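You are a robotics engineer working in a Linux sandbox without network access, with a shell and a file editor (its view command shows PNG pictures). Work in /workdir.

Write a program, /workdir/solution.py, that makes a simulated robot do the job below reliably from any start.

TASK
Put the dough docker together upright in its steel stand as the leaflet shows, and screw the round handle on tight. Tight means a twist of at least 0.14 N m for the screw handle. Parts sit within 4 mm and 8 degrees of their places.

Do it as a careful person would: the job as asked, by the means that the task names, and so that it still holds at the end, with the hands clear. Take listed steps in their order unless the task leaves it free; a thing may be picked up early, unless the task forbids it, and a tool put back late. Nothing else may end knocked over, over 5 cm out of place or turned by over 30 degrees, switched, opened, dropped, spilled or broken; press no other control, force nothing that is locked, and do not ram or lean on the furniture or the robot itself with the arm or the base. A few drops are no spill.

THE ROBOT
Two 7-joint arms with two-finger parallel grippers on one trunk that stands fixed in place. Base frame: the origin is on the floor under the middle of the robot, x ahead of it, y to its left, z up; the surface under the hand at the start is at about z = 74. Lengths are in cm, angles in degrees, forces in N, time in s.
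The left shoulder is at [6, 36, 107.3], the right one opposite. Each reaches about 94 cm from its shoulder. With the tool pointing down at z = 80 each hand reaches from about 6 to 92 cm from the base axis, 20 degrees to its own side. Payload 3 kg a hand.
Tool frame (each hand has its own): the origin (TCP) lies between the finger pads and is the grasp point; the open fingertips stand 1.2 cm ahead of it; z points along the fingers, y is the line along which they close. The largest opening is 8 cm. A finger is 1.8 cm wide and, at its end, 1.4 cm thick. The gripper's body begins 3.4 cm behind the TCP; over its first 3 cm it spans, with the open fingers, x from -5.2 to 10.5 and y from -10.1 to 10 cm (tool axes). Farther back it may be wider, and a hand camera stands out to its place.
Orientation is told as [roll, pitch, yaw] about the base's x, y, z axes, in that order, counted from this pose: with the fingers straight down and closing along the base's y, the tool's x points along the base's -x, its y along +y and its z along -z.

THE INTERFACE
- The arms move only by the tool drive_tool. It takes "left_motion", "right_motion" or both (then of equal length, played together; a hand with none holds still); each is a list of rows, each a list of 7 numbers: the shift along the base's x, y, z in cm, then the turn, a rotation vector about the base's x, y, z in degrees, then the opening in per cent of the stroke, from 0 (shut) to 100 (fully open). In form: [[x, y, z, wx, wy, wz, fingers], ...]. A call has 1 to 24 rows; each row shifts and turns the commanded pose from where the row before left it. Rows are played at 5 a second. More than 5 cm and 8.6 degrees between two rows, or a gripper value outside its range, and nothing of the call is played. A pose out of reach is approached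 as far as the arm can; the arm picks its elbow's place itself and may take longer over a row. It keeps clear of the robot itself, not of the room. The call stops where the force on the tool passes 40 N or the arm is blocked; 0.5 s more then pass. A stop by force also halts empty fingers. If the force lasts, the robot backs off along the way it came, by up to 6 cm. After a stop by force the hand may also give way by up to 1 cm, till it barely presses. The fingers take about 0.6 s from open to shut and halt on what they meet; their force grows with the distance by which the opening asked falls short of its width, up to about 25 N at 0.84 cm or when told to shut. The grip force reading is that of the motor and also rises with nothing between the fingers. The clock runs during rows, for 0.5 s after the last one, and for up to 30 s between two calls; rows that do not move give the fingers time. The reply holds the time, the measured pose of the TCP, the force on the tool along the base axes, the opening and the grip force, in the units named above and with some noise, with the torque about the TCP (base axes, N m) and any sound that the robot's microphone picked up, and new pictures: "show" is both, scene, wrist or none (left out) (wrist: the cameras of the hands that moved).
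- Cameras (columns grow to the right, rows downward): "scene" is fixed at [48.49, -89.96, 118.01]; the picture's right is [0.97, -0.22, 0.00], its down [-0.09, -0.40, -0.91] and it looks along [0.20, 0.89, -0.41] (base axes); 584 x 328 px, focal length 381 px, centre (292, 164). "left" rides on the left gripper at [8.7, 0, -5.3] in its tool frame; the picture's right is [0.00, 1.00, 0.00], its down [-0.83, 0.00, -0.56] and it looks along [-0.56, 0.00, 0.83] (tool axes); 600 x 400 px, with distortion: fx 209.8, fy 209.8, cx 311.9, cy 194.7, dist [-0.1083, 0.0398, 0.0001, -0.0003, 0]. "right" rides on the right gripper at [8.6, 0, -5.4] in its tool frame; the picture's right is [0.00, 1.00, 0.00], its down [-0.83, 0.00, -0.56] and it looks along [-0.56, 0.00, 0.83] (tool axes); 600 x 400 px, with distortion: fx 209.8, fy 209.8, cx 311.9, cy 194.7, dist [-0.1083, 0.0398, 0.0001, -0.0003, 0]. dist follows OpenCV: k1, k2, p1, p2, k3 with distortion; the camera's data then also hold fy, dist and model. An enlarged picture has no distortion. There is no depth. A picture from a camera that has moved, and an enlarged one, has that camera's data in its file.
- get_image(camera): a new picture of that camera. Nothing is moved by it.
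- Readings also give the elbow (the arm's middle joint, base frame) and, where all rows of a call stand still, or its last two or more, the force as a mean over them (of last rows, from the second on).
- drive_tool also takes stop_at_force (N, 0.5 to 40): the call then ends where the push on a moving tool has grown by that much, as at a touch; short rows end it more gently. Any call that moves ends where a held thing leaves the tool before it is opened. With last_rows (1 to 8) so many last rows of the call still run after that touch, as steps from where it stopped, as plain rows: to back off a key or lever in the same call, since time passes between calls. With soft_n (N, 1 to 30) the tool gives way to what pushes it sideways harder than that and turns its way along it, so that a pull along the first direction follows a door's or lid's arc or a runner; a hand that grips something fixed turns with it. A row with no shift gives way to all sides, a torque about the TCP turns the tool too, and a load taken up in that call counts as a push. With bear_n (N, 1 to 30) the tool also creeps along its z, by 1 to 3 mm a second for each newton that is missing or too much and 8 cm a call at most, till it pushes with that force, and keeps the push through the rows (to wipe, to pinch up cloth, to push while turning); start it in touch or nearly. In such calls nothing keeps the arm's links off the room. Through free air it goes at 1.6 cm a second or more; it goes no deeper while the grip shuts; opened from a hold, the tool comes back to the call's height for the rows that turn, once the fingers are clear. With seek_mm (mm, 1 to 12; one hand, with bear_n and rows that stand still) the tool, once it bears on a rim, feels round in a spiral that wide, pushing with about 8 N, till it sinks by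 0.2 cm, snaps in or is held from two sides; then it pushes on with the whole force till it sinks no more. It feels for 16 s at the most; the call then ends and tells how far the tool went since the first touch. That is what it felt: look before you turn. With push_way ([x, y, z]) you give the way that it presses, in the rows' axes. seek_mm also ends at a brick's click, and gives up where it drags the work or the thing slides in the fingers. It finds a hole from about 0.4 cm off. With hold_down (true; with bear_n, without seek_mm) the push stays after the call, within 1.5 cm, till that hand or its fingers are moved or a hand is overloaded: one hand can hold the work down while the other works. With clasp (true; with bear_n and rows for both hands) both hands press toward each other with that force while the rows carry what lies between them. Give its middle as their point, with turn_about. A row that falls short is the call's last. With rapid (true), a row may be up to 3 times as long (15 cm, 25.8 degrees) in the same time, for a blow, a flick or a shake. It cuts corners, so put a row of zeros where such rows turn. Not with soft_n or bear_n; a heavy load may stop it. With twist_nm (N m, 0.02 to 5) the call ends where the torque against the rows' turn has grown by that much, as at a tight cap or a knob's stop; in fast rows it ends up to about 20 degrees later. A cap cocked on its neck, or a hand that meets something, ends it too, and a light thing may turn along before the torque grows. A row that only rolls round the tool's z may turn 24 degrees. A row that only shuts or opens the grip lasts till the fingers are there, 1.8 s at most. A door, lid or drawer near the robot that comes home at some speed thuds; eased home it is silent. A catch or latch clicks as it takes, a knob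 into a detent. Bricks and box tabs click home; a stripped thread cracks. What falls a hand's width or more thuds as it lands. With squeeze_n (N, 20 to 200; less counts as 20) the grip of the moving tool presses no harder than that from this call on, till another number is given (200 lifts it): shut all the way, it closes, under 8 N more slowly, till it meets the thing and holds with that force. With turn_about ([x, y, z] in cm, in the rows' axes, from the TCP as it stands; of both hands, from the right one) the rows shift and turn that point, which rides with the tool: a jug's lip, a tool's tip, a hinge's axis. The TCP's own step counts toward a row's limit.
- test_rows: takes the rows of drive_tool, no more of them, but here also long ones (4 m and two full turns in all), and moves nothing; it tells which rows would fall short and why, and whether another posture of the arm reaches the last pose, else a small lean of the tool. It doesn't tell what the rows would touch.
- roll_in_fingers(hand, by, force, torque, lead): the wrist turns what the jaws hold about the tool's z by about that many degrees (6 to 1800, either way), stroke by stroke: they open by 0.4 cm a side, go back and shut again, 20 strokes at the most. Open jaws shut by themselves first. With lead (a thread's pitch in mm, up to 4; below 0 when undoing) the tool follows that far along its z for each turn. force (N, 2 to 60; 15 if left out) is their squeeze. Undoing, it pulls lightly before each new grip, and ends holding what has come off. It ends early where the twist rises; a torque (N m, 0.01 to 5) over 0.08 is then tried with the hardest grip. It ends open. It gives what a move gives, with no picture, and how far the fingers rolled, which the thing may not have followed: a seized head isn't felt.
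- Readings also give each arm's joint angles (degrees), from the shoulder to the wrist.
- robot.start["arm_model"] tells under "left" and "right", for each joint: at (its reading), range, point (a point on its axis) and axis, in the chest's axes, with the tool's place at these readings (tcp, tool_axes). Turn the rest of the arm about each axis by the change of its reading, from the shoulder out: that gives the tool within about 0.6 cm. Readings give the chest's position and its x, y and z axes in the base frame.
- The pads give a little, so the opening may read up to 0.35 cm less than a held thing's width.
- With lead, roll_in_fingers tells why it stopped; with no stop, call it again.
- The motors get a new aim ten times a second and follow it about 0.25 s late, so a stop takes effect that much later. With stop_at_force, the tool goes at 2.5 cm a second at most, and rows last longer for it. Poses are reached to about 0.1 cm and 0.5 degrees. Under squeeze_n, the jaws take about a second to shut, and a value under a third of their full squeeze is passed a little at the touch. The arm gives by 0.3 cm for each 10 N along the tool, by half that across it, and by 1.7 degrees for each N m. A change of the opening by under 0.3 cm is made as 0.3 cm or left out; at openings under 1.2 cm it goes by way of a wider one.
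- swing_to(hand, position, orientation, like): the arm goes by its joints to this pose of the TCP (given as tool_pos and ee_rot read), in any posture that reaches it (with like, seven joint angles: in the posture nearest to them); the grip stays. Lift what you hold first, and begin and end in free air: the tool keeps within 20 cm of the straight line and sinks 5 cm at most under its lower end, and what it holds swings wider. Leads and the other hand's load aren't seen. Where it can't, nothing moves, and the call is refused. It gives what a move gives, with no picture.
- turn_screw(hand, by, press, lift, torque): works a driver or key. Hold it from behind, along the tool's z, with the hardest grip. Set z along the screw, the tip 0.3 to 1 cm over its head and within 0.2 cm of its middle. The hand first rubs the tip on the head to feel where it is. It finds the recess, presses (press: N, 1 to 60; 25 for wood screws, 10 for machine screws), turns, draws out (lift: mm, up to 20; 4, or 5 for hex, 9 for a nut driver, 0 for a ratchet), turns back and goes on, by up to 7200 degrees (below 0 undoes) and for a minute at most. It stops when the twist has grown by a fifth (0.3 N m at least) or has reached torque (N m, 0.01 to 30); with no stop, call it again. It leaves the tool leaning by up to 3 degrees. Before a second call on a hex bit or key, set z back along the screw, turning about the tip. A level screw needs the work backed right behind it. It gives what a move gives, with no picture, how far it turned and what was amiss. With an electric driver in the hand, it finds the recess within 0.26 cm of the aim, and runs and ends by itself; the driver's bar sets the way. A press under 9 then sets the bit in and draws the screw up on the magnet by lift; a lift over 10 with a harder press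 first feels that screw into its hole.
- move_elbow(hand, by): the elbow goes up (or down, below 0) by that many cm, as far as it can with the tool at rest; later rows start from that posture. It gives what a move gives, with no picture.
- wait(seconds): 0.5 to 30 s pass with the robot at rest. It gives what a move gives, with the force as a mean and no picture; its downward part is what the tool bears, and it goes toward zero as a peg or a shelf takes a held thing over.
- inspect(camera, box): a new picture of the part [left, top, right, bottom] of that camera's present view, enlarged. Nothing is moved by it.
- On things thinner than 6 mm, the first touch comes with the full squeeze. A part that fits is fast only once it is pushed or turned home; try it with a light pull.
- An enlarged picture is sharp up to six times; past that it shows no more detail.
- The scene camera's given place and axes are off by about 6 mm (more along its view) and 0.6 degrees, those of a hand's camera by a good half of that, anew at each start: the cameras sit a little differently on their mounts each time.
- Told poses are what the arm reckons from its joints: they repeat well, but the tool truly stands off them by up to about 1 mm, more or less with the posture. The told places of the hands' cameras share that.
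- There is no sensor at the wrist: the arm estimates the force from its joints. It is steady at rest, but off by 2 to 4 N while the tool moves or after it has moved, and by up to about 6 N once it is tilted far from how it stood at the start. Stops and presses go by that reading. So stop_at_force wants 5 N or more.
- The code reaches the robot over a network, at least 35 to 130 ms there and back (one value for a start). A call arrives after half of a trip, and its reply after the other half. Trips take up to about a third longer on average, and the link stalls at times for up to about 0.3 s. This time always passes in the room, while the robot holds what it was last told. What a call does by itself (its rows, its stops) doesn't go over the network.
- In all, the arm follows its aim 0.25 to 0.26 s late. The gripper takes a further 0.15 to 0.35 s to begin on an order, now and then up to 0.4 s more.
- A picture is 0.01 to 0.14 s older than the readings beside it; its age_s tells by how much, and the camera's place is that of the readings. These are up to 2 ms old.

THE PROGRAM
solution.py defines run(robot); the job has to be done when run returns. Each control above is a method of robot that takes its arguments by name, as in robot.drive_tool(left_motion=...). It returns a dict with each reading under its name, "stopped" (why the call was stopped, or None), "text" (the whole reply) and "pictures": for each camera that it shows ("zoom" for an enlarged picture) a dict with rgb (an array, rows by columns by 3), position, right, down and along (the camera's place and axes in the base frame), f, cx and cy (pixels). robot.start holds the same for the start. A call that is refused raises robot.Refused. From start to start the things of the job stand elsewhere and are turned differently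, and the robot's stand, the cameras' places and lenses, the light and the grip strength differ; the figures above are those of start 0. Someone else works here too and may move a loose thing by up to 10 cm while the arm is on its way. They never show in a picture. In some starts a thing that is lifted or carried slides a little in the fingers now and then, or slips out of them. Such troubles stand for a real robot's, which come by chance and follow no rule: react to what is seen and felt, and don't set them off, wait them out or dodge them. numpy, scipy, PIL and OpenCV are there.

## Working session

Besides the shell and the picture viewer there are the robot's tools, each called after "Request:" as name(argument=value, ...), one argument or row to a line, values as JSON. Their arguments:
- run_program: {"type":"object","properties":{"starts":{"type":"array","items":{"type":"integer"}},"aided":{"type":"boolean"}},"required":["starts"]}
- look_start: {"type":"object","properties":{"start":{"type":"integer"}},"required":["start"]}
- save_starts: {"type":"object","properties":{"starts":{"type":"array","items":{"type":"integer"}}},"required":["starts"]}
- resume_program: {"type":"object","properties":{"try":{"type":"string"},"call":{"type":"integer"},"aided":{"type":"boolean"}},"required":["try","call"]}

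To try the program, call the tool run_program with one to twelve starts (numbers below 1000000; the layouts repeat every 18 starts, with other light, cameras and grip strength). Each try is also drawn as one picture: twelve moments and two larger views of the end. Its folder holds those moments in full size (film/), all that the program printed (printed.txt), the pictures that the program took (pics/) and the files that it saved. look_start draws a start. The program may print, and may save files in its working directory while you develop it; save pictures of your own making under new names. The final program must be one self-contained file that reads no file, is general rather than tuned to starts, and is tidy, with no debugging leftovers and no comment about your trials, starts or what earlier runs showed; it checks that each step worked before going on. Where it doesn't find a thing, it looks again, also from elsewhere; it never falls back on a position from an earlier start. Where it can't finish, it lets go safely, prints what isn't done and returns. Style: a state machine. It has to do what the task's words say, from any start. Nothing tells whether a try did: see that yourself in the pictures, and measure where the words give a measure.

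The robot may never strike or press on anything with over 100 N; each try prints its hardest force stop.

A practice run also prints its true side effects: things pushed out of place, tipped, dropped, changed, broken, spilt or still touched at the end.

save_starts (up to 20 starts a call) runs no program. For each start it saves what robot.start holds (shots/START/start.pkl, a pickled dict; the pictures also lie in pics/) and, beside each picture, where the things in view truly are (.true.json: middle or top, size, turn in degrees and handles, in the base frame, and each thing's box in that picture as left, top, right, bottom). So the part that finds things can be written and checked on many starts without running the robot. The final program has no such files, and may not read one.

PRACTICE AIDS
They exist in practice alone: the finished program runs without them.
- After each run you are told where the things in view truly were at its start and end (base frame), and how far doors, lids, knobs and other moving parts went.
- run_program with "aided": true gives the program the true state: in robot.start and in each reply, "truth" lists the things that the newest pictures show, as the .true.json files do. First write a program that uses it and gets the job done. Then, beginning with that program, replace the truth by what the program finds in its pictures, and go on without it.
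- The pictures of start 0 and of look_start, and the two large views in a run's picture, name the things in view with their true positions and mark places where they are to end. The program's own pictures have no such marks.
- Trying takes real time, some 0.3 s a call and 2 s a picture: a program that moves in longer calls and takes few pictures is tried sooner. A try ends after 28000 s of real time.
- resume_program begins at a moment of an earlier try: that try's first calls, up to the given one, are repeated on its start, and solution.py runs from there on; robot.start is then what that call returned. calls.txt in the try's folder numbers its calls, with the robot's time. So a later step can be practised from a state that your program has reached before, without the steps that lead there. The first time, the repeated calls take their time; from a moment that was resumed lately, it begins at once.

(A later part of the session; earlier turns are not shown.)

```bash
cd /workdir && cat dev/p0_base.py dev/p3_arm.py
```

```text
"""Put the dough docker together in its stand and screw the handle on.

Lengths are in cm and angles in degrees. A "frame" is a 4x4 matrix; a "pose" is
[x, y, z, roll, pitch, yaw] of a tool, with the yaw counted on past a half turn.
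"""
import collections
import contextlib
import itertools

import cv2
import numpy as np
from scipy import ndimage
from scipy.spatial.transform import Rotation

# ---------------------------------------------------------------- geometry

X, Y, Z = np.eye(3)
TOOL_DOWN = np.diag([-1.0, 1.0, -1.0])


def unit(v):
    return v / np.maximum(np.linalg.norm(v, axis=-1, keepdims=True), 1e-9)


def turn(vector):
    """Rotation matrix of a rotation vector."""
    return Rotation.from_rotvec(vector, degrees=True).as_matrix()


def turn_vector(matrix):
    return Rotation.from_matrix(matrix).as_rotvec(degrees=True)


def turn_onto(a, b):
    """The least rotation that takes direction a to direction b."""
    axis = np.cross(a, b)
    return turn(unit(axis if np.linalg.norm(axis) > 1e-9 else X) * angle(a, b))


def angle(a, b):
    return np.degrees(np.arccos(np.clip((unit(a) * unit(b)).sum(-1), -1, 1)))


def heading(v):
    return np.degrees(np.arctan2(v[..., 1], v[..., 0]))


def wrap(a, period=360):
    return (a + period / 2) % period - period / 2


def apart(a, b):
    """Distance of two points as seen from above."""
    return np.linalg.norm(np.asarray(a)[..., :2] - np.asarray(b)[..., :2], axis=-1)


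def frame(position=(0, 0, 0), rotation=np.eye(3)):
    """One frame, or many of many positions or rotations."""
    result = np.zeros(np.broadcast_shapes(np.shape(position)[:-1], np.shape(rotation)[:-2]) + (4, 4))
    result[..., :3, :3], result[..., :3, 3], result[..., 3, 3] = rotation, position, 1
    return result


def level(position, yaw=0.0):
    return frame(position, turn(np.multiply.outer(yaw, Z)))


def inverse(f):
    return frame(-f[:3, :3].T @ f[:3, 3], f[:3, :3].T)


def carry(f, points):
    """Points of frame f, told in the frame that f is told in."""
    return np.asarray(points) @ f[:3, :3].T + f[:3, 3]


def tool_axes(poses):
    return Rotation.from_euler("xyz", np.asarray(poses)[..., 3:], degrees=True).as_matrix() @ TOOL_DOWN


def frame_of(pose):
    return frame(pose[:3], tool_axes(pose))


def pose_of(f):
    turns = Rotation.from_matrix(f[..., :3, :3] @ TOOL_DOWN).as_euler("xyz", degrees=True)
    return np.concatenate([f[..., :3, 3], turns], axis=-1)


def pose_near(f, other):
    """The pose of a frame, with the yaw that is nearest to another pose's."""
    pose = pose_of(f)
    pose[5] = other[5] + wrap(pose[5] - other[5])
    return pose


def shifted(pose, shift):
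    return np.asarray(pose) + np.r_[shift, 0, 0, 0]


def trace(poses):
    """Closely spaced poses on the straight lines from each pose to the next."""
    return np.vstack([np.linspace(a, b, int(max(np.linalg.norm((b - a)[:3]) / 1.5, np.abs(b - a)[3:].max() / 6)) + 2)
                      for a, b in zip(poses, poses[1:])])


def circle(radius, z, count=48):
    a = np.arange(count) * 2 * np.pi / count
    return np.c_[radius * np.cos(a), radius * np.sin(a), np.full(count, z)]


def lathe(*profile, count=48):
    """Points on a round convex body with the given (radius, z) profile."""
    return np.vstack([circle(r, z, count) for r, z in profile])


def block(*values):
    """Every combination of the given values, one in each row."""
    return np.array(list(itertools.product(*values)), float)


# ---------------------------------------------------------------- the arms

UPPER_ARM, FOREARM, WRIST_BACK, WRIST_SIDE = 32.66, 39.28, 20.7, 8.8
STROKE, PALM_BACK = 8.0, 3.4
HOME_JOINTS = [0, -30, 0, 156, 0, 54, 0]


class Setback(Exception):
    """A step did not work; the message says what was seen or felt."""


def balls(points, radius):
    return np.c_[points, np.full(len(points), radius)]


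def carry_balls(axes, origins, spheres):
    """Balls of one frame, laid out for each of many frames."""
    centres = spheres[:, :3] @ np.swapaxes(axes, -1, -2) + origins[:, None]
    return np.dstack([centres, np.broadcast_to(spheres[:, 3], centres.shape[:2])])


# The gripper's body, the camera and the last link as balls in the tool's frame, margins included.
PALM = np.vstack([balls(block((-0.8, 0.8), np.linspace(-9.1, 9.1, 13), (-4.4,)), 1.3),
                  balls(block((0,), np.linspace(-7.4, 7.4, 7), (-7.2,)), 3.5),
                  balls(block((-2.6, -4.2), (-0.9, 0.9), (-4.5, -6.6)), 1.6)])
CAMERA = np.vstack([balls([[9.1, 0, -6.1]], 2.6), balls([[4.5, 0, -9.5], [7.0, 0, -8.8]], 2.2)])
FLANGE = balls([[0, 0, -13], [0, 0, -18]], 5.2)


def finger_balls(width, gap):
    """Points of the room that the fingers sweep when they close from gap to width."""
    across = (-0.9, -0.3, 0.3, 0.9)
    parts = [block(across, np.linspace(width / 2, gap / 2 + 1.4, 6), (1.2,))]
    parts += [block(across, (width / 2, gap / 2 + 0.7, gap / 2 + out), (z,))
              for z, out in ((0.3, 1.45), (-0.6, 1.55), (-1.5, 2.1), (-2.5, 2.6))]
    points = np.vstack(parts)
    return balls(np.vstack([points, points * [1, -1, 1]]), 0.0)


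def hand_bodies(gap):
    """What the hand's own camera sees of the hand, as convex bodies in the tool's frame."""
    pad = block((-0.9, 0.9), (gap / 2, gap / 2 + 1.5), (-0.55, 1.2))
    shank = np.vstack([block((-0.9, 0.9), (gap / 2 + 0.1, gap / 2 + 1.55), (-0.5,)),
                       block((-1.1, 1.1), (gap / 2 + 0.1, gap / 2 + 2.7), (-2.4, -3.5))])
    return [pad, shank, pad * [1, -1, 1], shank * [1, -1, 1], block((-5.2, 2.3), (-10, 10), (-3.3, -6))]


def fit_pads(sights, along):
    """Where the finger pads seem to be for a camera that sits off its told place, most of all along its view."""
    spread, found = [0.4, 0.4, 0.4, 0.3, 0.3, 0.3], []
    for depth in np.arange(-1.8, 1.9, 0.3):
        seen, _ = fit(sights, frame(depth * along), spread, reaches=(16, 12, 8, 5), search=1.3, slack=3)
        for reaches in ((16, 10, 6), (6, 4, 3, 3)):
            seen, score = fit(sights, frame(seen[:3, 3]), spread, reaches, slack=0.05)
        found.append((seen, score))
    return max(found, key=lambda result: result[1])


class Arm:
    """One arm with its gripper and its camera."""

    def __init__(self, robot, side):
        start, model = robot.start, robot.start["arm_model"][side]
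        self.robot, self.side, self.readings = robot, side, dict(start)
        self.shoulder = carry(frame(start["chest position"], np.transpose(start["chest axes"])), model["point"][0])
        self.outward = np.sign(self.shoulder[1])
        self.sense = np.sign(np.dot(model["axis"][6], model["tool_axes"][2]))
        self.twists = np.sort(self.sense * np.array(model["range"][6]))
        self.knob = balls([[2.5, 5.5 * self.outward, -13], [5.0, 4.0 * self.outward, -13]], 4.2)
        self.lens = start["pictures"][side]
        self.aim = self.pose
        self.asked_gap = min(self.gap, STROKE)
        self.mount = inverse(self.tool) @ View(self.lens).camera
        self.correction = np.eye(4)
        self.tone = (*WOOD, 4.85)
        self.held = None  # the part in the fingers, placed in the tool's frame

    # ---- readings

    def call(self, control, **arguments):
        reply = getattr(self.robot, control)(**arguments)
        self.readings.update(reply)
        return reply

    def reading(self, name):
        return np.array(self.readings[f"{self.side}_{name}"], float)

    @property
    def gap(self):
        return float(self.reading("finger_gap"))

    @property
    def pose(self):
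        pose = np.r_[self.reading("tool_pos"), self.reading("ee_rot")]
        yaw = heading(pose[:3] - self.shoulder) - self.sense * self.reading("joint angles")[6]
        pose[5] = yaw + wrap(pose[5] - yaw)
        return pose

    @property
    def tool(self):
        return frame_of(self.pose)

    @property
    def home(self):
        return np.array([42, self.shoulder[1], 102, 0, 0, 0.0])

    # ---- what the arm can do

    def posture(self, poses):
        """The wrist's centre, the forearm's way back, the wrist's side and the stretch, with the elbow up."""
        along = tool_axes(poses)[..., 2]
        hub = poses[:, :3] - WRIST_BACK * along
        back = unit(unit(self.shoulder - hub) + 0.7 * Z)
        for _ in range(3):
            side = unit(back - (back * along).sum(1, keepdims=True) * along)
            wrist = hub + WRIST_SIDE * side
            stretch = np.linalg.norm(self.shoulder - wrist, axis=1)
            inward = unit(self.shoulder - wrist)
            upward = unit(Z - inward[:, 2:] * inward)
            rise = np.arccos(np.clip((stretch ** 2 + FOREARM ** 2 - UPPER_ARM ** 2) / (2 * stretch * FOREARM), -1, 1))
            rise = rise[:, None] + np.radians(12.1)
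            back = np.cos(rise) * inward + np.sin(rise) * upward
        return wrist, back, side, stretch

    def strain(self, poses, reach=70.8):
        """How hard each pose is on the joints: near 0 when easy, infinite beyond their reach."""
        axes = tool_axes(poses)
        wrist, back, side, stretch = self.posture(poses)
        bearing = heading(wrist - self.shoulder)
        twist = np.degrees(np.arctan2(-(side * axes[..., 1]).sum(1), (side * axes[..., 0]).sum(1)))
        twist = bearing - poses[:, 5] + wrap(twist - bearing + poses[:, 5])
        spare = np.minimum(twist - self.twists[0], self.twists[1] - twist)
        bend = angle(-back, axes[..., 2])
        unflipped = (np.cross(axes[..., 2], side) * np.cross(self.shoulder - wrist, Z)).sum(1) > 0.25 * stretch
        fits = ((stretch > 27) & (stretch < reach) & (spare > 10) & (bend > 22) & (bend < 150) & unflipped
                & (poses[:, 1] * self.outward > -20))
        cost = (np.clip(stretch - 66, 0, None) * 0.8 + np.clip(40 - spare, 0, None) * 0.05
                + np.clip(40 - bend, 0, None) * 0.1 + np.abs(twist) * 0.012)
        return np.where(fits, cost, np.inf)

    def ways(self, a, b):
        """The straight way between two poses, and ways on which the hand is upright and drawn in at their middle."""
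        middle = (a + b) / 2 * [1, 1, 1, 0, 0, 1]
        inward = unit((self.shoulder - middle[:3]) * [1, 1, 0])
        return [[a, b]] + [[a, shifted(middle, pull * inward), b] for pull in (0, 8, 16, 24)]

    def body(self, poses, fingers):
        """The hand and the forearm as balls, for each pose."""
        axes = tool_axes(poses)
        wrist, back, side, _ = self.posture(poses)
        hinge = np.cross(axes[..., 2], side)
        centres = [wrist + k * hinge for k in (-8.3, 0, 8.3)] + [wrist - WRIST_SIDE * side - 2 * axes[..., 2]]
        centres += [wrist + d * back + k * hinge for d in (8, 16, 24) for k in (-5, 5)]
        forearm = np.dstack([np.stack(centres, 1), np.full((len(poses), len(centres)), 6.6)])
        hand = np.vstack([fingers, PALM, CAMERA, FLANGE, self.knob])
        return np.hstack([carry_balls(axes, poses[:, :3], hand), forearm])

    def load(self):
        """The fingers as they stand and what they hold, as balls in the tool's frame."""
        fingers = finger_balls(self.gap, max(self.gap, self.asked_gap))
        return fingers if self.held is None else np.vstack([fingers, balls(self.held.points[::4], 0.0)])

    # ---- moving

    def rows_to(self, start, goal, step):
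        path = np.linspace(start, goal, 9)
        axes = tool_axes(path)
        swing = np.linalg.norm(turn_vector(axes[1:] @ np.swapaxes(axes[:-1], 1, 2)), axis=1).max() * 8
        count = int(np.ceil(max(np.linalg.norm(goal[:3] - start[:3]) / step, swing / 8.2, 1)))
        marks = np.r_[0:count, count - 0.3, count] / count if count > 1 else np.array([0.0, 1.0])
        path = start + marks[:, None] * (goal - start)
        axes = tool_axes(path)
        return np.c_[np.diff(path[:, :3], axis=0), turn_vector(axes[1:] @ np.swapaxes(axes[:-1], 1, 2)),
                     np.full(len(path) - 1, 100 * self.asked_gap / STROKE)]

    def drive(self, *route, step=4.5, **guard):
        """Go straight from pose to pose; False if something stopped the arm."""
        route = [self.aim] + [np.array(pose, float) for pose in route]
        rows = np.vstack([self.rows_to(a, b, step) for a, b in zip(route, route[1:])])
        for first in range(0, len(rows), 24):
            if self.call("drive_tool", **{f"{self.side}_motion": rows[first:first + 24].tolist()}, **guard)["stopped"]:
                self.aim = self.pose
                break
        else:
            self.aim = route[-1]
        if self.held is not None and self.gap < self.held.kind.width - 0.6:
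            name, self.held = self.held.kind.name, None
            raise Setback(f"the {name} slipped out of the fingers")
        return not self.readings["stopped"]

    def go(self, *route, within=0.6, step=4.5):
        """Go through free air, and correct what the joints leave undone at the end."""
        goal = np.array(route[-1], float)
        for _ in range(4):
            if not self.drive(*route, step=step):
                raise Setback(f"the {self.side} arm was stopped: {self.readings['stopped']}")
            miss = goal - self.pose
            if np.linalg.norm(miss[:3]) < within and np.abs(miss[3:]).max() < 0.3 + 5 * within:
                return
            self.aim, route = goal - miss, [goal]
        if np.linalg.norm(miss[:3]) > 1:
            self.aim = self.pose
            raise Setback(f"the {self.side} arm fell short of its pose")

    def raise_elbow(self):
        """Undo the elbow's sideways drift, which leads to the joints' ends and takes the forearm off its way."""
        if abs(self.reading("joint angles")[2]) < 10:
            return
        if np.allclose(self.aim, self.home):
            self.call("swing_to", hand=self.side, position=self.home[:3].tolist(), orientation=[0, 0, 0], like=HOME_JOINTS)
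        else:
            self.call("move_elbow", hand=self.side, by=30)

    def set_gap(self, gap):
        self.asked_gap = float(np.clip(gap, 0, STROKE))
        self.drive(self.aim)

    def release(self, gap=STROKE):
        self.held = None
        self.set_gap(gap)

    # ---- looking

    def pixels(self, local):
        """Where points of the camera's frame lie in its distorted picture."""
        k1, k2 = self.lens["dist"][:2]
        flat = local[..., :2] / np.maximum(local[..., 2:], 0.3)
        spread = np.minimum((flat ** 2).sum(-1, keepdims=True), 4)
        return flat * (1 + k1 * spread + k2 * spread ** 2) * self.lens["f"] + [self.lens["cx"], self.lens["cy"]]

    def picture(self, points=None, margin=1.0):
        """The whole picture, or an enlarged one of the given points and a margin round them."""
        if points is None:
            return self.call("get_image", camera=self.side)["pictures"][self.side]
        size = np.array(self.lens["rgb"].shape[1::-1], float)
        local = carry(inverse(self.tool @ self.mount @ self.correction), points)
        pixels = np.clip(self.pixels(local), 0, size)
        low, high = pixels.min(0), pixels.max(0)
        pad = margin * self.lens["f"] / max(np.median(local[:, 2]), 3)
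        half = np.clip(((high - low + 2 * pad) / size).max(), 0.17, 0.98) * size / 2
        middle = np.clip((low + high) / 2, half, size - half)
        box = np.round(np.r_[middle - half, middle + half]).astype(int).tolist()
        return self.call("inspect", camera=self.side, box=box)["pictures"]["zoom"]

    def look(self, points=None, margin=1.0, past_held=True):
        """A view with the camera's true place, in which the hand (and what it holds) is masked."""
        view = View(self.picture(points, margin), self.tone)
        view.camera = view.camera @ self.correction
        view.tool = self.tool
        bodies = hand_bodies(self.gap) + (self.held.bodies if self.held and past_held else [])
        view.hidden = cv2.dilate(view.paint([carry(view.tool, body) for body in bodies]), np.ones((9, 9), np.uint8))
        return view

    def calibrate(self):
        """Find how the camera truly sits from the finger pads, whose places are known; False if that fails."""
        sights = []
        for gap, sides in ((2.0, [(1, -1)]), (STROKE, [(1,), (-1,)])):
            self.set_gap(gap)
            for side in sides:
                pads = np.vstack([hand_bodies(self.gap)[0] * [1, sign, 1] for sign in side])
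                view = View(self.picture(carry(self.tool, pads), 0.8), self.tone)
                sights.append((view.seen_from(self.tool), pads_shape(self.gap)))
        seen, score = fit_pads(sights, self.mount[:3, 2])
        if score > 0.65:
            self.correction = inverse(self.mount) @ inverse(seen) @ self.mount
        return score > 0.65
```

```bash
cd /workdir && cat dev/p4_scene.py
```

```text
# ---------------------------------------------------------------- the table, and where a hand can go on it

LIFTS = (0.3, 0.5, 0.7, 0.85, 0.93, 1.0, 1.12)  # how far the TCP may stand over the place that is gripped
LEAN = 58  # how far from the upright a hand may take a part that has room
EASY = 12  # the cost of a grasp that has room all round

# held is the part's frame in the tool's; gap is the opening on the way there.
Grasp = collections.namedtuple("Grasp", "cost arm held pose gap", defaults=[None] * 4)


class Scene:
    """What is known of the table and of the things on it."""

    def __init__(self, arms):
        self.arms = arms
        self.stand = self.leaflet = None
        self.newest = None  # the part that has been put on the stand and is not yet checked
        self.boards, self.loose, self.built = [], [], []
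        self.bare = np.zeros((0, 3))  # places with bare table all round them

    @property
    def fixtures(self):
        return [thing for thing in (self.stand, self.leaflet, *self.boards, *self.built, self.newest) if thing]

    def near(self, thing, reach):
        """The other loose parts within reach of a thing, the nearest first."""
        others = [other for other in self.loose if other is not thing and apart(other.middle, thing.middle) < reach]
        return sorted(others, key=lambda other: apart(other.middle, thing.middle))

    def distance(self, points, without=()):
        """How far each point is from the table and from all on it."""
        result = points[..., 2] - TABLE
        for thing in self.fixtures + self.loose:
            if thing not in without:
                corners = thing.points
                near = np.all((points > corners.min(0) - 10) & (points < corners.max(0) + 10), axis=-1)
                result[near] = np.minimum(result[near], thing.distance(points[near]))
        return result

    def room(self, spheres, without=()):
        return (self.distance(spheres[..., :3], without) - spheres[..., 3]).min(-1)

    def rate(self, arm, frames, fingers, without=(), shave=0.0):
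        """The poses of many tool frames and the cost of each: infinite where out of reach or touching.

        shave is how much of the margin round the hand and the arm may be given up.
        """
        options = pose_of(frames) + np.multiply.outer([-360, 0, 360], [0, 0, 0, 0, 0, 1])[:, None]
        strain = np.maximum(*[arm.strain(shifted(options, Z * up).reshape(-1, 6)) for up in (0, 5)]).reshape(3, -1)
        poses, cost = options[strain.argmin(0), np.arange(len(frames))], strain.min(0)
        reached = np.flatnonzero(np.isfinite(cost))
        for lot in np.split(reached, range(1000, len(reached), 1000)) if len(reached) else ():
            body = arm.body(poses[lot], fingers)
            body[:, len(fingers):, 3] -= shave
            room = self.room(body, without)
            clear = room > 0.14 - 0.3 * shave
            aside = self.room(body[clear] + [0, 0, 0.5, 0], without)
            cost[lot[~clear]] = np.inf
            cost[lot[clear]] += 14 * np.clip(0.62 - aside, 0, None) + 12 * np.clip(0.3 - room[clear], 0, None)
        return poses, cost

    def route(self, arm, goal, without=()):
        """A clear way to a pose: straight if that will do, else up, across and down."""
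        here, fingers = arm.aim, arm.load()
        lowest = max(min(here[2], goal[2]), TABLE + 9)
        crossings = [(here, goal)] if apart(here, goal) < 1 or min(here[2], goal[2]) >= lowest else []
        crossings += [[shifted(pose, Z * max(height - pose[2], 0)) for pose in (here, goal)]
                      for height in np.arange(lowest, TABLE + 42, 3.0)]
        ends = self.room(arm.body(np.array([here, goal]), fingers), without).min()
        best, least = None, np.inf
        for a, b in crossings:
            way, beyond = min(((way, np.isinf(arm.strain(trace(way), 71.5)).sum()) for way in arm.ways(a, b)),
                              key=lambda option: option[1])
            margin = min(2.2, ends - 0.05) if a is here else 2.2
            if beyond < least and self.room(arm.body(trace(way), fingers), without).min() >= margin:
                best, least = [here, *way, goal], beyond
            if least == 0:
                break
        if best is None:
            raise Setback(f"there is no clear way for the {arm.side} arm")
        return [pose for last, pose in zip(best, best[1:]) if not np.allclose(pose, last)] or [goal]

    # ---- what the pictures show

    def update(self, views):
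        """Bring the scene up to date from whole pictures of the table."""
        stand, leaflet, boards = find_stand(views), find_leaflet(views), find_boards(views)
        if stand and not (self.stand and apart(stand.middle, self.stand.middle) < 0.8):
            for part in self.built:
                part.place = stand.place @ inverse(self.stand.place) @ part.place
            self.stand = stand
        self.leaflet, self.boards = leaflet or self.leaflet, boards or self.boards
        if not (self.stand and self.leaflet and self.boards):
            raise Setback("the stand, the leaflet and the two boards are not all in sight")
        axles = [Thing(AXLE, self.boards[0].place @ frame((*HOLDER.at, HOLDER.low - AXLE.low)))] * self.lacking(AXLE, [])
        screens = self.stand.bodies[1:] + [body for thing in self.built + axles for body in thing.bodies]
        screens.append(carry(self.leaflet.place, LEAFLET.shape.bodies[0]))
        top = find_table_top(views) * (self.leaflet.distance(GRID + Z * TABLE) > 0)
        top *= np.min([apart(GRID, arm.shoulder) for arm in self.arms], axis=0) < 90
        self.bare = (GRID + Z * TABLE)[::5, ::5][top[::5, ::5] > 9]
        seen = axles + find_loose(Plan(views, screens), top > 2, self.stand)
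        kept = [known for known in self.loose if known.views
                and any(part.kind is known.kind and apart(known.middle, part.middle) < 1.2 for part in seen)]
        self.loose = kept + sorted(seen, key=lambda part: ORDER.index(part.kind))

    def lacking(self, kind, found):
        """How many parts of a kind are neither built in, nor held, nor among those found."""
        held = [arm.held for arm in self.arms if arm.held]
        return ORDER.count(kind) - sum(part.kind is kind for part in self.built + held + found)

    def weed(self):
        """Forget the sightings that measured parts account for; gives those that are left to be measured."""
        found, sighted = [], []
        for part in sorted(self.loose, key=lambda part: not part.views):
            if self.lacking(part.kind, found) > 0 and all(known.distance(part.middle) > 0.3 for known in found):
                (found if part.views else sighted).append(part)
        self.loose = found + sighted
        return sighted

    def find_mouth(self, views):
        """Where the next part enters: the stand's socket or the axle's tip, fitted in close views."""
        if not views:
            raise Setback("there is no clear view of the part's place")
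        if self.built:
            thing, shape = self.built[0], axle_shape(max(self.stack_top, -6))
            guesses = [frame(off) @ thing.place for off in block((0, -0.4, 0.4), (0, -0.4, 0.4), (0,))]
            spread, search = (0.3, 0.3, 0.1, 0.5, 0.5, 0.01), 0.25
        else:
            thing, shape = self.stand, SOCKET
            guesses = [thing.place @ level((0, 0, 0), yaw) for yaw in range(0, 180, 30)]
            spread, search = (0.4, 0.4, 0.08, 0.05, 0.05, 10), 0.8
        place, score = max((fit([(view, shape) for view in views], guess, spread, search=search) for guess in guesses),
                           key=lambda result: result[1])
        if score < GOOD_FIT:
            raise Setback(f"the {thing.kind.name} is not where it was")
        if self.built:
            foot = carry(self.stand.place, Z * SOCKET_FLOOR)
            thing.place = frame(place[:3, 3], turn_onto(Z, place[:3, 3] - foot) @ self.stand.place[:3, :3])
            return place[:3, 3]
        thing.place = level((*place[:2, 3], TABLE), heading(place[:, 0]))
        return carry(place, Z * STAND.high)

    # ---- where the parts belong

    @property
    def stack_top(self):
        """How high the stack reaches, along the axle."""
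        return COLLAR_TOP + sum(part.kind.high - part.kind.low for part in self.built[1:])

    def seat(self, kind):
        """The frame in which the next part ends."""
        stand = self.stand.place
        if kind is AXLE:
            return level(stand[:3, 3] + Z * (SOCKET_FLOOR - AXLE.low), heading(stand[:, 0]))
        return level(carry(self.built[0].place, Z * (self.stack_top - kind.low)), heading(stand[:, 0]))

    def plan_mount(self, arm, kind, held):
        """The best yaw at which a part, held so, goes in its place: (cost, yaw, pose)."""
        if kind is not ORDER[len(self.built)] or angle(-Z, held[:3, 2]) > (81 if kind is HANDLE else 48):
            return np.inf, None, None
        seat = self.seat(kind)
        position = seat[:3, 3] + Z
        if kind is not AXLE:
            position[2] = max(position[2], self.built[0].place[2, 3] - 2.5)
        yaws = heading(seat[:, 0]) + np.arange(0, 360, kind.period)
        poses, cost = self.rate(arm, level(position, yaws) @ inverse(held), finger_balls(kind.width, kind.width + 1))
        best = np.argmin(cost)
        return cost[best] + 0.06 * angle(-Z, held[:3, 2]), yaws[best], poses[best]

    def free_spots(self, arm, kind):
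        """Places where a part can be put down, with how well an arm could then take it to the axle."""
        spots = self.bare[np.isfinite(arm.strain(np.c_[self.bare + 2 * Z, np.zeros((len(self.bare), 3))]))]
        things = self.fixtures + self.loose
        space = np.min([thing.distance(spots + 0.6 * Z) for thing in things], axis=0)
        cost = np.where(space > kind.radius + 2.5, np.clip(kind.radius + 9 - space, 0, None), np.inf)
        upright = np.zeros((len(spots) + 1, 6))
        upright[:, :3] = np.vstack([spots + 2 * Z, self.stand.place[:3, 3] + 25 * Z])
        onward = [other.strain(upright) for other in self.arms]
        cost += np.min([strain[:-1] + strain[-1] for strain in onward], axis=0) + 0.1 * apart(spots, upright[-1])
        chosen = []
        for i in np.argsort(cost):
            if np.isfinite(cost[i]) and len(chosen) < 6 and all(apart(spots[i], spots[j]) > 6 for j in chosen):
                chosen.append(i)
        return spots[chosen], cost[chosen]

    def plan_set_down(self, arm, kind, held):
        """The best way to put a part down so that it can be taken better: (cost, pose, its frame there)."""
        spots, spot_cost = self.free_spots(arm, kind)
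        if not len(spots):
            return np.inf, None, None
        slants = (0, -90, 90) if kind in (HANDLE, AXLE) else np.r_[-50:51:10, 130:231:10]
        square = turn(Z * (90 - heading(held[1, :3])))
        spot, yaw, slant = block(range(len(spots)), range(0, 360, 15), slants).T
        spot = spot.astype(int)
        axes = turn(np.outer(yaw, Z)) @ turn(np.outer(slant, Y)) @ square
        heights = -(axes[:, 2] @ kind.points.T).min(1)
        places = frame(spots[spot] + np.outer(heights, Z), axes)
        tools = frame(Z * 0.25) @ places @ inverse(held)
        lean = angle(tools[:, :3, 2], -Z)
        spot, slant, axes, places, tools, lean = (a[lean < 76] for a in (spot, slant, axes, places, tools, lean))
        if not len(tools):
            return np.inf, None, None
        poses, cost = self.rate(arm, tools, finger_balls(kind.width, min(kind.width + 2, STROKE)))
        cost += 30 + spot_cost[spot] + 0.04 * lean
        if kind in (HANDLE, AXLE):
            slope = frame(rotation=turn(np.outer(heading(axes[..., 2]), Z)) @ turn(Y * 44) @ TOOL_DOWN)
            again = frame(places[:, :3, 3] + kind.grips[0] * axes[..., 2] + Z) @ slope
            onward = np.min([self.rate(other, again, finger_balls(kind.width, kind.width + 1))[1] for other in self.arms], axis=0)
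            cost += np.where(slant == 0, 0, 5 + np.minimum(onward, 30))
        else:
            cost += 0.1 * np.abs(wrap(slant, 180))
        best = np.argmin(cost)
        return cost[best], shifted(poses[best], -0.25 * Z), places[best]

    # ---- how to take a part

    def floor(self, points):
        """The height of what lies under each point: the table, a board or the stand's foot."""
        heights = np.full(len(points), TABLE)
        for base in (self.stand, *self.boards):
            plate = base.kind.solids[0]
            over = plate.distance(carry(inverse(base.place), points) * [1, 1, 0] + Z * plate.high / 2) < -0.35
            heights[over] = TABLE + plate.high
        return heights

    def settle(self, part, views, search=0.0):
        """Fit a part at the height of what it rests on, which is known better than views tell: (frame, score)."""
        sunk = (self.floor(part.points) - part.points[:, 2]).max()
        rested = frame(Z * sunk * (-0.45 < sunk < 0.6)) @ part.place
        turns = (1, 1, 0.5) if part.kind is AXLE else (3, 3, 3)
        return fit_part(part.shape, views, [rested], (0.3, 0.3, 0.015, *turns), search)

    def grasps(self, arm, part, cramped, without=()):
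        """All ways to take a part, the cheapest first.

        For a cramped part the search is finer, the jaws open less and it may lie off the pads' middle.
        """
        kind, place = part.kind, part.place
        azimuths = kind.azimuths if cramped or kind is PIN_WHEEL else kind.azimuths[::2]
        azimuth, tilt = block(azimuths, range(-140, 141, 5 if cramped else 10)).T
        if kind in (GUIDE, SPACER, HANDLE) and place[2, 2] < 0.99:
            azimuth += heading(place[2, :3])
        axes = place[:3, :3] @ turn(np.outer(azimuth, Z)) @ turn(np.outer(tilt, Y)) @ TOOL_DOWN
        lean, roll = angle(axes[..., 2], -Z), np.abs(angle(axes[..., 1], Z) - 90)
        slides = np.array([0, -1, 1] if cramped else [0]) * (0.5 - kind.span / 2)
        way, grip, lift, slide = block(np.flatnonzero((lean < LEAN + 9 * cramped) & (roll < 24)), kind.grips, LIFTS, slides).T
        axes, lean, roll, slant = (values[way.astype(int)] for values in (axes, lean, roll, np.radians(tilt)))
        offset = lift[:, None] * unit(Z - axes[:, 2, 1:2] * axes[..., 1]) + slide[:, None] * axes[..., 0]
        tools = frame(carry(place, np.outer(grip, Z)) + offset, axes)
        across, ahead = (np.abs((offset * axes[..., k]).sum(1)) for k in (0, 2))
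        overhang = np.maximum(across + kind.span * np.abs(np.cos(slant)) - 0.9, ahead + kind.span * np.abs(np.sin(slant)) - 1.1)
        keep = np.flatnonzero((across < 0.57) & (overhang < 0.1))
        effort = 0.04 * lean + 0.12 * roll + 3 * lift + 3 * np.abs(slide) + 30 * np.clip(overhang - 0.03, 0, None)
        found = []
        for play, penalty in ((0.25, 6),) if cramped else ((0.9, 0), (0.4, 2.5)):
            gap = kind.width + 2 * play
            poses, cost = self.rate(arm, tools[keep], finger_balls(kind.width, gap), [part, *without], 0.35 * cramped)
            found += [Grasp(cost[i] + penalty + effort[k], arm, inverse(tools[k]) @ place, poses[i], gap)
                      for i, k in enumerate(keep) if cost[i] < np.inf]
        return sorted(found, key=lambda grasp: grasp.cost)

    def plan_pick(self, part, without=()):
        """The best grasp for a part, with a view to what comes after it."""
        best, least, kind = Grasp(np.inf), np.inf, part.kind
        palm = np.vstack([PALM, CAMERA])
        for cramped, arm in itertools.product((False, True), self.arms):
            onward = {}
            for grasp in [] if cramped and best.cost < EASY else self.grasps(arm, part, cramped, without):
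                if grasp.cost >= least:
                    break
                held = grasp.held
                key = (*np.round(held[:3, 0 if kind is AXLE else 2:3].ravel(), 2), *np.round(held[:3, 3] / 1.5))
                if key not in onward:
                    onward[key] = self.plan_mount(arm, kind, held)[0]
                    if np.isinf(onward[key]) and grasp.cost + 30 < least:
                        onward[key] = self.plan_set_down(arm, kind, held)[0]
                if grasp.cost + onward[key] < least and np.all(Thing(kind, held).distance(palm[:, :3]) > palm[:, 3]):
                    best, least = grasp, grasp.cost + onward[key]
        return best

    def pushes(self, arm, part, shift):
        """The best way for the shut fingers to push a part by shift: (cost, first pose, last pose)."""
        fingers, way, points = finger_balls(0, 0), unit(shift), part.points
        axes = np.array([turn(Z * heading(way)) @ turn(Y * fore) @ turn(X * side) @ turn(Z * spin) @ TOOL_DOWN for fore, side, spin
                         in block(range(-55, 26, 10), range(-60, 61, 12), np.add.outer((0, 90, 180, 270), (-20, 0, 20)).ravel())])
        tips = fingers[:, :3] @ np.swapaxes(axes, 1, 2)
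        over = tips[..., 2] - tips[..., 2].min(1, keepdims=True)
        touch = (tips * (over < 0.6)[..., None]).sum(1) / (over < 0.6).sum(1, keepdims=True)
        front = np.where(over < np.ptp(points[:, 2]) + 0.5, tips @ way, -np.inf).max(1)
        behind = ((part.middle - points) @ way).max() + 0.5
        origins = part.middle - touch + np.outer(touch @ way - front - behind, way)
        origins[:, 2] = points[:, 2].min() + 0.3 - tips[..., 2].min(1)
        poses, cost = self.rate(arm, frame(origins, axes), fingers, shave=0.3)
        cost += 0.04 * angle(axes[..., 2], -Z)
        for i in np.argsort(cost)[:np.isfinite(cost).sum()]:
            path = trace([poses[i], shifted(poses[i], shift + 0.5 * way)])
            if np.isfinite(arm.strain(path)).all() and self.room(arm.body(path, fingers), [part]).min() > 0:
                return cost[i], path[0], path[-1]
        return np.inf, None, None

    def plan_push(self, part):
        """How to push a cramped part to a place where it is easily gripped: (arm, first pose, last pose) or None."""
        best, least = None, np.inf
        for bearing, length in block(range(0, 360, 20), (4.5, 9)):
            shift = length * turn(Z * bearing)[:, 0]
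            if self.distance(part.points + 0.2 * Z + np.linspace(0.1, 1, 12)[:, None, None] * shift, [part]).min() < 0:
                continue
            moved = Thing(part.kind, frame(shift) @ part.place)
            moved.place[2, 3] += (self.floor(moved.points) - moved.points[:, 2]).max()
            after = min((grasp.cost for arm in self.arms for grasp in self.grasps(arm, moved, False, [part])[:1]), default=np.inf)
            for arm in self.arms if after < least else ():
                cost, first, last = self.pushes(arm, part, shift)
                if cost + after < least:
                    best, least = (arm, first, last), cost + after
        return best

    # ---- where to look from

    def vantages(self, arm, points, attitude, height, without=(), used=()):
        """Two poses at this attitude and height from which the camera sees the points well and from two sides."""
        middle, axes = points.mean(0), tool_axes(np.r_[0, 0, 0, attitude])
        camera = frame(rotation=axes) @ arm.mount
        drop = height + camera[2, 3] - middle[2]
        slope, bearing = block((0.2, 0.45, 0.7, 1.0, 1.4, 2.0, 2.8), range(-180, 180, 20)).T
        eyes = middle + drop * (slope[:, None] * turn(np.outer(bearing + attitude[2], Z))[..., 0] + Z)
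        poses = np.c_[eyes - camera[:3, 3], np.tile(attitude, (len(eyes), 1))]
        marks = points[::max(1, len(points) // 13)]
        pixels = arm.pixels((marks - eyes[:, None]) @ camera[:3, :3])
        seen = np.all((pixels > 12) & (pixels < np.array(arm.lens["rgb"].shape[1::-1]) - 12), axis=-1)
        lengths = np.linalg.norm(eyes[:, None] - marks, axis=-1)[..., None, None]
        rays = marks[:, None] + unit(eyes[:, None] - marks)[:, :, None] * (0.8 + (lengths - 5) * np.linspace(0, 1, 36)[:, None])
        seen &= self.distance(rays, without).min(-1) > 0.1
        near = (rays - poses[:, None, None, :3]) @ axes
        seen &= ~np.any([np.all((near > body.min(0) - 0.3) & (near < body.max(0) + 0.3), axis=-1).any(-1)
                         for body in hand_bodies(arm.asked_gap) + (arm.held.bodies if arm.held else [])], axis=0)
        worth = 3 * seen.mean(1) - 0.5 * np.abs(slope - 0.6) - 0.02 * arm.strain(poses)
        worth -= sum(0.6 * (np.linalg.norm(eyes - view.camera[:3, 3], axis=1) < 0.25 * drop) for view in used)
        worth[(self.room(arm.body(poses, arm.load())) < 1.5) | (seen.mean(1) < 0.4)] = -np.inf
        sight = unit(eyes - middle)
        pairs = worth[:, None] + worth + np.minimum(angle(sight[:, None], sight), 45) / 25
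        pairs -= 0.003 * apart(poses, arm.aim)[:, None]
        if not np.isfinite(pairs.max()):
            return []
        return [poses[i] for i in np.unravel_index(np.argmax(pairs), pairs.shape)]
```

```bash
cd /workdir && cat dev/p2_models.py dev/p5_find.py
```

```text
# ---------------------------------------------------------------- the things of the job


class Solid:
    """An upright prism on a rounded rectangle; with no half sides it is a cylinder."""

    def __init__(self, radius, low, high, half=(0, 0), at=(0, 0)):
        self.radius, self.low, self.high, self.half, self.at = radius, low, high, np.array(half), np.array(at)
        ring = circle(radius, 0, 48) @ turn(Z * 3.75)
        ring[:, :2] += np.sign(ring[:, :2]) * half + at
        self.points = np.vstack([ring + Z * low, ring + Z * high])

    def distance(self, points):
        side = np.linalg.norm(np.maximum(np.abs(points[..., :2] - self.at) - self.half, 0), axis=-1) - self.radius
        up = np.maximum(self.low - points[..., 2], points[..., 2] - self.high)
        return np.hypot(np.maximum(side, 0), np.maximum(up, 0)) + np.minimum(np.maximum(side, up), 0)

    def rim(self, side):
        """The edge of its top (1) or bottom (-1) face."""
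        return self.points[np.r_[0:48, 0] + 48 * (side > 0)], side * Z, False

    def rims(self):
        return [self.rim(1), self.rim(-1)]


class Kind:
    """A sort of thing: the room it takes, how it looks and, for a part, how it is held.

    A part's z runs up the axle. width lies between the jaws, grips are the places along z where it may
    be held, azimuths the ways round z, and it fits in its place at every multiple of period. A pad
    touches it at span to either side of the grip.
    """

    def __init__(self, name, solids, shape, width=0.0, grips=(0.0,), azimuths=np.arange(0, 360, 7.5), period=15, span=0.0):
        self.name, self.solids, self.shape = name, solids, shape
        self.width, self.grips, self.azimuths, self.period, self.span = width, grips, azimuths, period, span
        self.points = np.vstack([solid.points for solid in solids])
        self.low, self.high = self.points[:, 2].min(), self.points[:, 2].max()
        self.radius = apart(self.points, (0, 0)).max()
        self.mark = Z * (solids[-1].low + solids[-1].high) / 2  # the middle of what is seen best from afar

    def distance(self, points):
        return np.min([solid.distance(points) for solid in self.solids], axis=0)


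def ring_kind(name, colour, radius):
    body, bore = Solid(radius, -0.5, 0.5), Solid(0.54, -0.5, 0.5)
    return Kind(name, [body], Shape(colour, [body.points], body.rims() + bore.rims()), width=2 * radius)


def pin_wheel_kind():
    boss, hub, bore = Solid(1.09, -0.7, 0.7), Solid(1.8, -0.4, 0.4), Solid(0.53, -0.7, 0.7)
    pin = lathe((0.36, 1.6), (0.36, 2.075), (0.2, 2.67), (0.12, 2.75), count=12) @ turn(Y * 90).T
    shape = Shape("grey", [boss.points, hub.points] + [pin @ turn(Z * a).T for a in range(0, 360, 30)],
                  boss.rims() + hub.rims() + bore.rims())
    solids = [boss, Solid(2.2, -0.38, 0.38), Solid(2.75, -0.15, 0.15)]
    return Kind("pin wheel", solids, shape, width=5.4, azimuths=np.arange(15.0, 360, 30), period=30, span=0.6)


def handle_kind():
    """Its steel ferrule is at the lower end."""
    ferrule, bore = Solid(1.24, -3.5, -3.0), Solid(0.42, -3.5, -2.0)
    grip, cap = Solid(1.22, -3.0, 3.0), Solid(0.89, 3.0, 3.5)
    seam = grip.rim(-1)[0][::-1]
    shape = Shape("black", [np.vstack([grip.points, cap.points])],
                  [ferrule.rim(-1), bore.rim(-1), cap.rim(1), (seam, unit(seam * [1, 1, 0]), True)], [ferrule.points])
    return Kind("handle", [ferrule, cap, grip], shape, width=2.4, grips=(1.9, 0.0, -1.5, -2.5))


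def axle_kind():
    """Its frame lies at the tip of the thread."""
    solids = [Solid(0.4, -1.4, 0), Solid(0.5, -12, -1.4), Solid(1.3, -12.6, -12), Solid(0.3, -19.6, -12.6, half=(0.6, 0.9))]
    return Kind("axle", solids, axle_shape(-19.6), width=1.0, grips=(-3.0,), period=180)


def axle_shape(lowest):
    """The axle from its tip down to where it is hidden."""
    collar, thread = Solid(1.3, -12.6, -12), lathe((0.4, -1.4), (0.4, -0.1), (0.3, 0))
    rod = Solid(0.5, max(lowest, -12), -1.4).points
    if lowest > -12.1:
        return Shape("any", [thread, rod], [Solid(0.3, -1, 0).rim(1)])
    grip = np.vstack([Solid(radius, z, -12.6, half=(0.6, 0.9)).points for radius, z in ((0.3, lowest + 0.15), (0.15, lowest))])
    return Shape("black", [grip], [collar.rim(1)], plain=[collar.points, rod, thread])


def board_kind(name, length, pegs, extras=()):
    plate = Solid(1.3, 0, 1.2, half=(length / 2 - 1.3, 8.7))
    solids = [plate, *extras] + [Solid(0.4, 1.2, 2.0, at=peg) for peg in pegs]
    return Kind(name, solids, Shape("green", [solid.points for solid in (plate, *extras)], [plate.rim(1)]))


def stand_kind():
    disc, boss = Solid(7.0, 0, 2.0), Solid(2.6, 2.0, 5.2)
    return Kind("stand", [disc, boss], Shape("grey", [disc.points, boss.points], [disc.rim(1), boss.rim(1)]))


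def leaflet_kind():
    """Its frame lies in the middle of the sheet's foot, with x up the sheet."""
    sheet = Solid(0.1, -12, -0.25, half=(15.0, 20.9), at=(15.1, 0))
    return Kind("leaflet", [sheet], Shape("grey", [block((0.2, 30.25), (-21, 21), (0,))]))


def pads_shape(gap):
    """The edges of the two black finger pads, in the tool's frame."""
    seams = np.array([[[0.861, 0.945, 0.8], [0.871, 0.94, -0.45]], [[0.7, 0.8, -0.534], [-0.7, 0.8, -0.535]],
                      [[0.86, 0.1, 1.014], [0.86, 0.7, 1.029]], [[-0.84, 0.6, -0.517], [-0.84, 0.05, -0.503]]])
    seams = seams + Y * gap / 2
    return Shape("dark", lines=[(line, unit(X - Z), True) for line in (*seams, *(seams * [1, -1, 1])[:, ::-1])])


GUIDE, SPACER = ring_kind("guide wheel", "red", 2.6), ring_kind("spacer", "blue", 1.1)
PIN_WHEEL, HANDLE, AXLE = pin_wheel_kind(), handle_kind(), axle_kind()
STAND, LEAFLET = stand_kind(), leaflet_kind()
HOLDER = Solid(0.05, 1.2, 4.2, half=(1.85, 2.15), at=(7, 5.5))
AXLE_BOARD = board_kind("axle board", 23, [(0, -4), (0, 1.5), (0, 7), (-7.5, -4), (-7.5, 5.5)],
                        [HOLDER, Solid(1.7, 1.2, 2.8, at=(7, -3.5))])
PIN_BOARD = board_kind("pin wheel board", 21, [(4, -5), (4, 4), (-6, 4), (-6, -5)])
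SOCKET = Shape("any", lines=[Solid(2.57, 2, 5.2).rim(1), Solid(0.01, 1, 5.2, half=(0.94, 1.24)).rim(1)])
STANDING_AXLE = axle_shape(-15.4)
TABLE = 74.0
SOCKET_FLOOR = 1.0  # over the table
LEAFLET_LEAN = 61.1  # from the level
COLLAR_TOP, THREAD = -12.0, 1.4  # along the axle

# The leaflet's steps, from the stand up.
ORDER = [AXLE, GUIDE, PIN_WHEEL, SPACER, PIN_WHEEL, SPACER, PIN_WHEEL, SPACER, PIN_WHEEL, GUIDE, HANDLE]


class Thing:
    """A thing in the room, and the views in which it was measured."""

    def __init__(self, kind, place):
        self.kind, self.place, self.views = kind, place, []

    @property
    def middle(self):
        return carry(self.place, self.kind.mark)

    @property
    def points(self):
        return carry(self.place, self.kind.points)

    @property
    def bodies(self):
        return [carry(self.place, solid.points) for solid in self.kind.solids]

    @property
    def shape(self):
        """Its edges; an upright axle's foot may be hidden in the holder or the stand."""
        return STANDING_AXLE if self.kind is AXLE and self.place[2, 2] > 0.9 else self.kind.shape

    def distance(self, points):
        return self.kind.distance(carry(inverse(self.place), points))


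# ---------------------------------------------------------------- finding things

CELL = 0.4
GRID = block(np.arange(26, 104, CELL), np.arange(-76, 76, CELL), (0,)).reshape(195, 380, 3)


def wood_tone(views):
    """The colour of the table top in these views."""
    samples = []
    for view in views:
        pixels = view.project(GRID[20:130:3, 60:-60:3].reshape(-1, 3) + Z * TABLE)
        logs = view.read(view.logs, pixels[view.inside(pixels)])
        samples.append(np.c_[logs[:, 0] - logs[:, 1], logs[:, 2] - logs[:, 1], logs.mean(1)])
    samples = np.vstack(samples)
    red, blue = samples[:, 0], samples[:, 1]
    return tuple(np.median(samples[(red - blue > 0.4) & (red > 0.05) & (red < 0.55)], axis=0))


class Plan:
    """The table as seen from above, pieced together from several views."""

    def __init__(self, views, screens=()):
        self.views = views
        self.masks = [cv2.dilate(view.paint([body for body in screens if view.local(body)[:, 2].min() > 1],
                                            view.hidden.copy()), np.ones((5, 5), np.uint8)) for view in views]

    def show(self, colour, height):
        """How well each cell shows a colour at that height; cells that no view has seen give 0."""
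        points, total, weights = GRID + Z * height, 0.0, 0.004
        for view, mask in zip(self.views, self.masks):
            pixels, ray = view.project(points), view.camera[:3, 3] - points
            weight = view.inside(pixels) * (view.read(mask, pixels) == 0) * unit(ray)[..., 2] ** 4
            total, weights = total + weight * view.read(view.colour(colour), pixels), weights + weight
        return (total / weights).astype(np.float32)


def match(image, inner, outer, weight=1.0):
    """For each cell, the image's mean in one region round it less that in another; regions are tests of (x, y)."""
    x, y = np.mgrid[-64:65, -64:65] * CELL
    kernel = inner(x, y) / np.sum(inner(x, y)) - weight * outer(x, y) / np.sum(outer(x, y))
    return cv2.filter2D(image, -1, kernel.astype(np.float32), borderType=cv2.BORDER_CONSTANT)


def band(near, far):
    return lambda x, y: (np.hypot(x, y) >= near) & (np.hypot(x, y) < far)


def peaks(image, least, spacing, height):
    """The places where an image peaks, the highest first."""
    cells = np.argwhere((image == ndimage.maximum_filter(image, int(spacing / CELL) | 1)) & (image > least))
    found = []
    for i, j in sorted(cells, key=lambda cell: -image[tuple(cell)]):
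        if all(apart(GRID[i, j], other) > spacing for other in found):
            found.append(GRID[i, j] + Z * height)
    return found


def fit_standing(kind, views, guesses):
    """Fit a thing that stands level on the table to the views that show it largest."""
    best, most = None, 0.3
    for guess in guesses:
        thing = Thing(kind, guess)
        shown = [len(kind.shape.edges(guess, view, 900)[0]) for view in views]
        sights = [(views[i], kind.shape) for i in np.argsort(shown)[-3:] if shown[i] > 0.4 * max(shown)]
        thing.place, score = fit(sights, guess, [1.5, 1.5, 0.01, 0.05, 0.05, 3], reaches=(10, 8, 5, 4, 3), search=1.2)
        thing.score = score
        if score > most:
            best, most = thing, score
    return best


def find_stand(views):
    likeness = match(Plan(views).show("grey", TABLE + 2), band(0, 6.5), band(8, 9.5))
    return fit_standing(STAND, views, [level(spot) for spot in peaks(likeness, 0.3, 10, TABLE)[:2]])


def find_leaflet(views):
    likeness = match(Plan(views).show("pale", TABLE), lambda x, y: (x > 0) & (x < 3) & (np.abs(y) < 21),
                     lambda x, y: (x > -2) & (x < 1) & (np.abs(y) < 25) & ((x < 0) | (np.abs(y) > 22.5)))
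    guesses = [frame(spot, turn(Z * yaw) @ turn(-Y * LEAFLET_LEAN))
               for spot in peaks(likeness, 0.3, 10, TABLE)[:1] for yaw in (-4, 0, 4)]
    return fit_standing(LEAFLET, views, guesses)


def find_boards(views):
    """The two boards, the one with the axle's holder first."""
    green = cv2.morphologyEx(np.uint8(Plan(views).show("green", TABLE + 1.2) > 0.5), cv2.MORPH_OPEN, np.ones((3, 3)))
    labels, count = ndimage.label(green)
    guesses = []
    for label in 1 + np.argsort(ndimage.sum(green, labels, range(1, count + 1)))[::-1][:2]:
        (x, y), sides, yaw = cv2.minAreaRect(GRID[labels == label][:, :2].astype(np.float32))
        if min(sides) > 15:
            guesses.append(level((x, y, TABLE), wrap(yaw, 90)))
    pairs = [[fit_standing(kind, views, [guess]) for kind, guess in zip((AXLE_BOARD, PIN_BOARD), order)]
             for order in itertools.permutations(guesses, 2)]
    return max((pair for pair in pairs if all(pair)), key=lambda pair: sum(board.score for board in pair), default=[])


def find_table_top(views):
    """How far each cell lies inside the edge of the wooden top."""
    wood = cv2.morphologyEx(np.uint8(Plan(views).show("wood", TABLE) > 0.6), cv2.MORPH_OPEN, np.ones((9, 9)))
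    labels, count = ndimage.label(wood)
    cells = np.argwhere(labels == 1 + np.argmax(ndimage.sum(wood, labels, range(1, count + 1))))
    top = cv2.fillConvexPoly(np.zeros_like(wood), cv2.convexHull(np.int32(cells[:, ::-1])), 1)
    return ndimage.distance_transform_edt(np.pad(top, 1))[1:-1, 1:-1] * CELL


def find_loose(plan, top, stand):
    """Where parts seem to lie within a mask of cells, by their colour and size; on the pale stand, pins by their shadows."""
    height = TABLE + 1.6
    red, blue, pale, black = (plan.show(colour, height) * top for colour in ("red", "blue", "pale", "black"))
    pale = np.where(apart(GRID, stand.middle) > STAND.radius + 1, pale, plan.show("rough", height + 1))
    likeness = {GUIDE: match(red, band(0.6, 2.2), band(4, 5), 0.5),
                SPACER: match(blue, band(0, 1.1), band(2.5, 3.5), 0.5),
                PIN_WHEEL: match(pale, band(0, 2.2), band(3.6, 4.8)),
                HANDLE: match(black, band(0, 1.4), band(4.4, 5.6), 1.5)}
    likeness[HANDLE] = cv2.GaussianBlur(np.maximum(likeness[HANDLE], 0), (0, 0), 1.0 / CELL) * 2
    upright = match(plan.show("black", height + 2.4) * top, band(0, 1.0), band(2.5, 4))
    likeness[AXLE] = np.maximum(likeness[HANDLE], 1.5 * upright)
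    return [Thing(kind, frame(spot, turn(Y * 90 * (kind is AXLE))) @ frame(-kind.mark)) for kind, image in likeness.items()
            for spot in peaks(image, 0.3, max(1.7 * kind.radius, 5 * (kind.low < -3)), height)[:ORDER.count(kind) + 3]]


def resting_turns(kind):
    """The ways in which a part may lie, as rough rotations."""
    def tipped(slant, count, period=360):
        return [turn(Z * a) @ turn(Y * slant) for a in np.arange(count) * period / count]

    if kind is HANDLE:
        return tipped(90, 36) + [np.eye(3)]
    if kind is AXLE:
        return [lying @ turn(Z * a) for lying in tipped(92, 24) for a in (0, 90)] + tipped(0, 4, 180)
    if kind is PIN_WHEEL:
        flat = [turn_onto(Z, lean[:, 2]) @ turn(Z * a) for lean in [np.eye(3)] + tipped(25, 5) for a in (0, 10, 20)]
        return flat + [on_two_pins @ turn(Z * 15) for on_two_pins in tipped(45, 10) + tipped(67, 12) + tipped(90, 12, 180)]
    return [np.eye(3)] + tipped(45 if kind is SPACER else 25, 6) + tipped(90, 4, 180)


def fit_part(shape, views, guesses, spread, search=0.0):
    """The best of the fits of a shape from several guesses: (frame, score)."""
    sights = [(view, shape) for view in views]
    rough = sorted((fit(sights, guess, spread, reaches=(18, 12, 8, 5), search=search) for guess in guesses),
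                   key=lambda result: -result[1])
    return max((fit(sights, place, spread, reaches=(8, 5, 4, 3), search=min(search, 0.2)) for place, _ in rough[:3]),
               key=lambda result: result[1])


def fit_resting(kind, views, ground):
    """Fit a part that lies anyhow near a point of the ground: (frame, score)."""
    spread = (1, 1, 1, 4, 4, 8) if kind in (HANDLE, AXLE) else (1, 1, 1, 15, 15, 15)
    turns = np.array(resting_turns(kind))
    heights = 0.2 - (turns[:, 2] @ (kind.points - kind.mark).T).min(1)
    guesses, place, score = frame(ground + np.outer(heights, Z), turns) @ frame(-kind.mark), None, -1
    for _ in range(4):
        found = fit_part(kind.shape, views, guesses, spread, search=1.3)
        if kind is HANDLE:
            found = fit_part(kind.shape, views, either_way(found[0]), spread)
        if found[1] < score + 0.01:
            break
        place, score = found
        guesses = frame(block((-0.8, 0, 0.8), (-0.8, 0, 0.8), (0,))) @ place
        if score < 0.7:
            guesses = [*guesses, *frame(carry(place, kind.mark), turns) @ frame(-kind.mark)]
    upside_down = kind not in (HANDLE, AXLE) and place[2, 2] < 0
    return place @ frame(rotation=turn(X * 180 * upside_down)), score


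def either_way(place):
    """Guesses for the handle, whose two ends look much alike."""
    return [place @ frame(Z * slide, turn(X * flip)) for slide in (0, -0.5, 0.5) for flip in (0, 180)]
```

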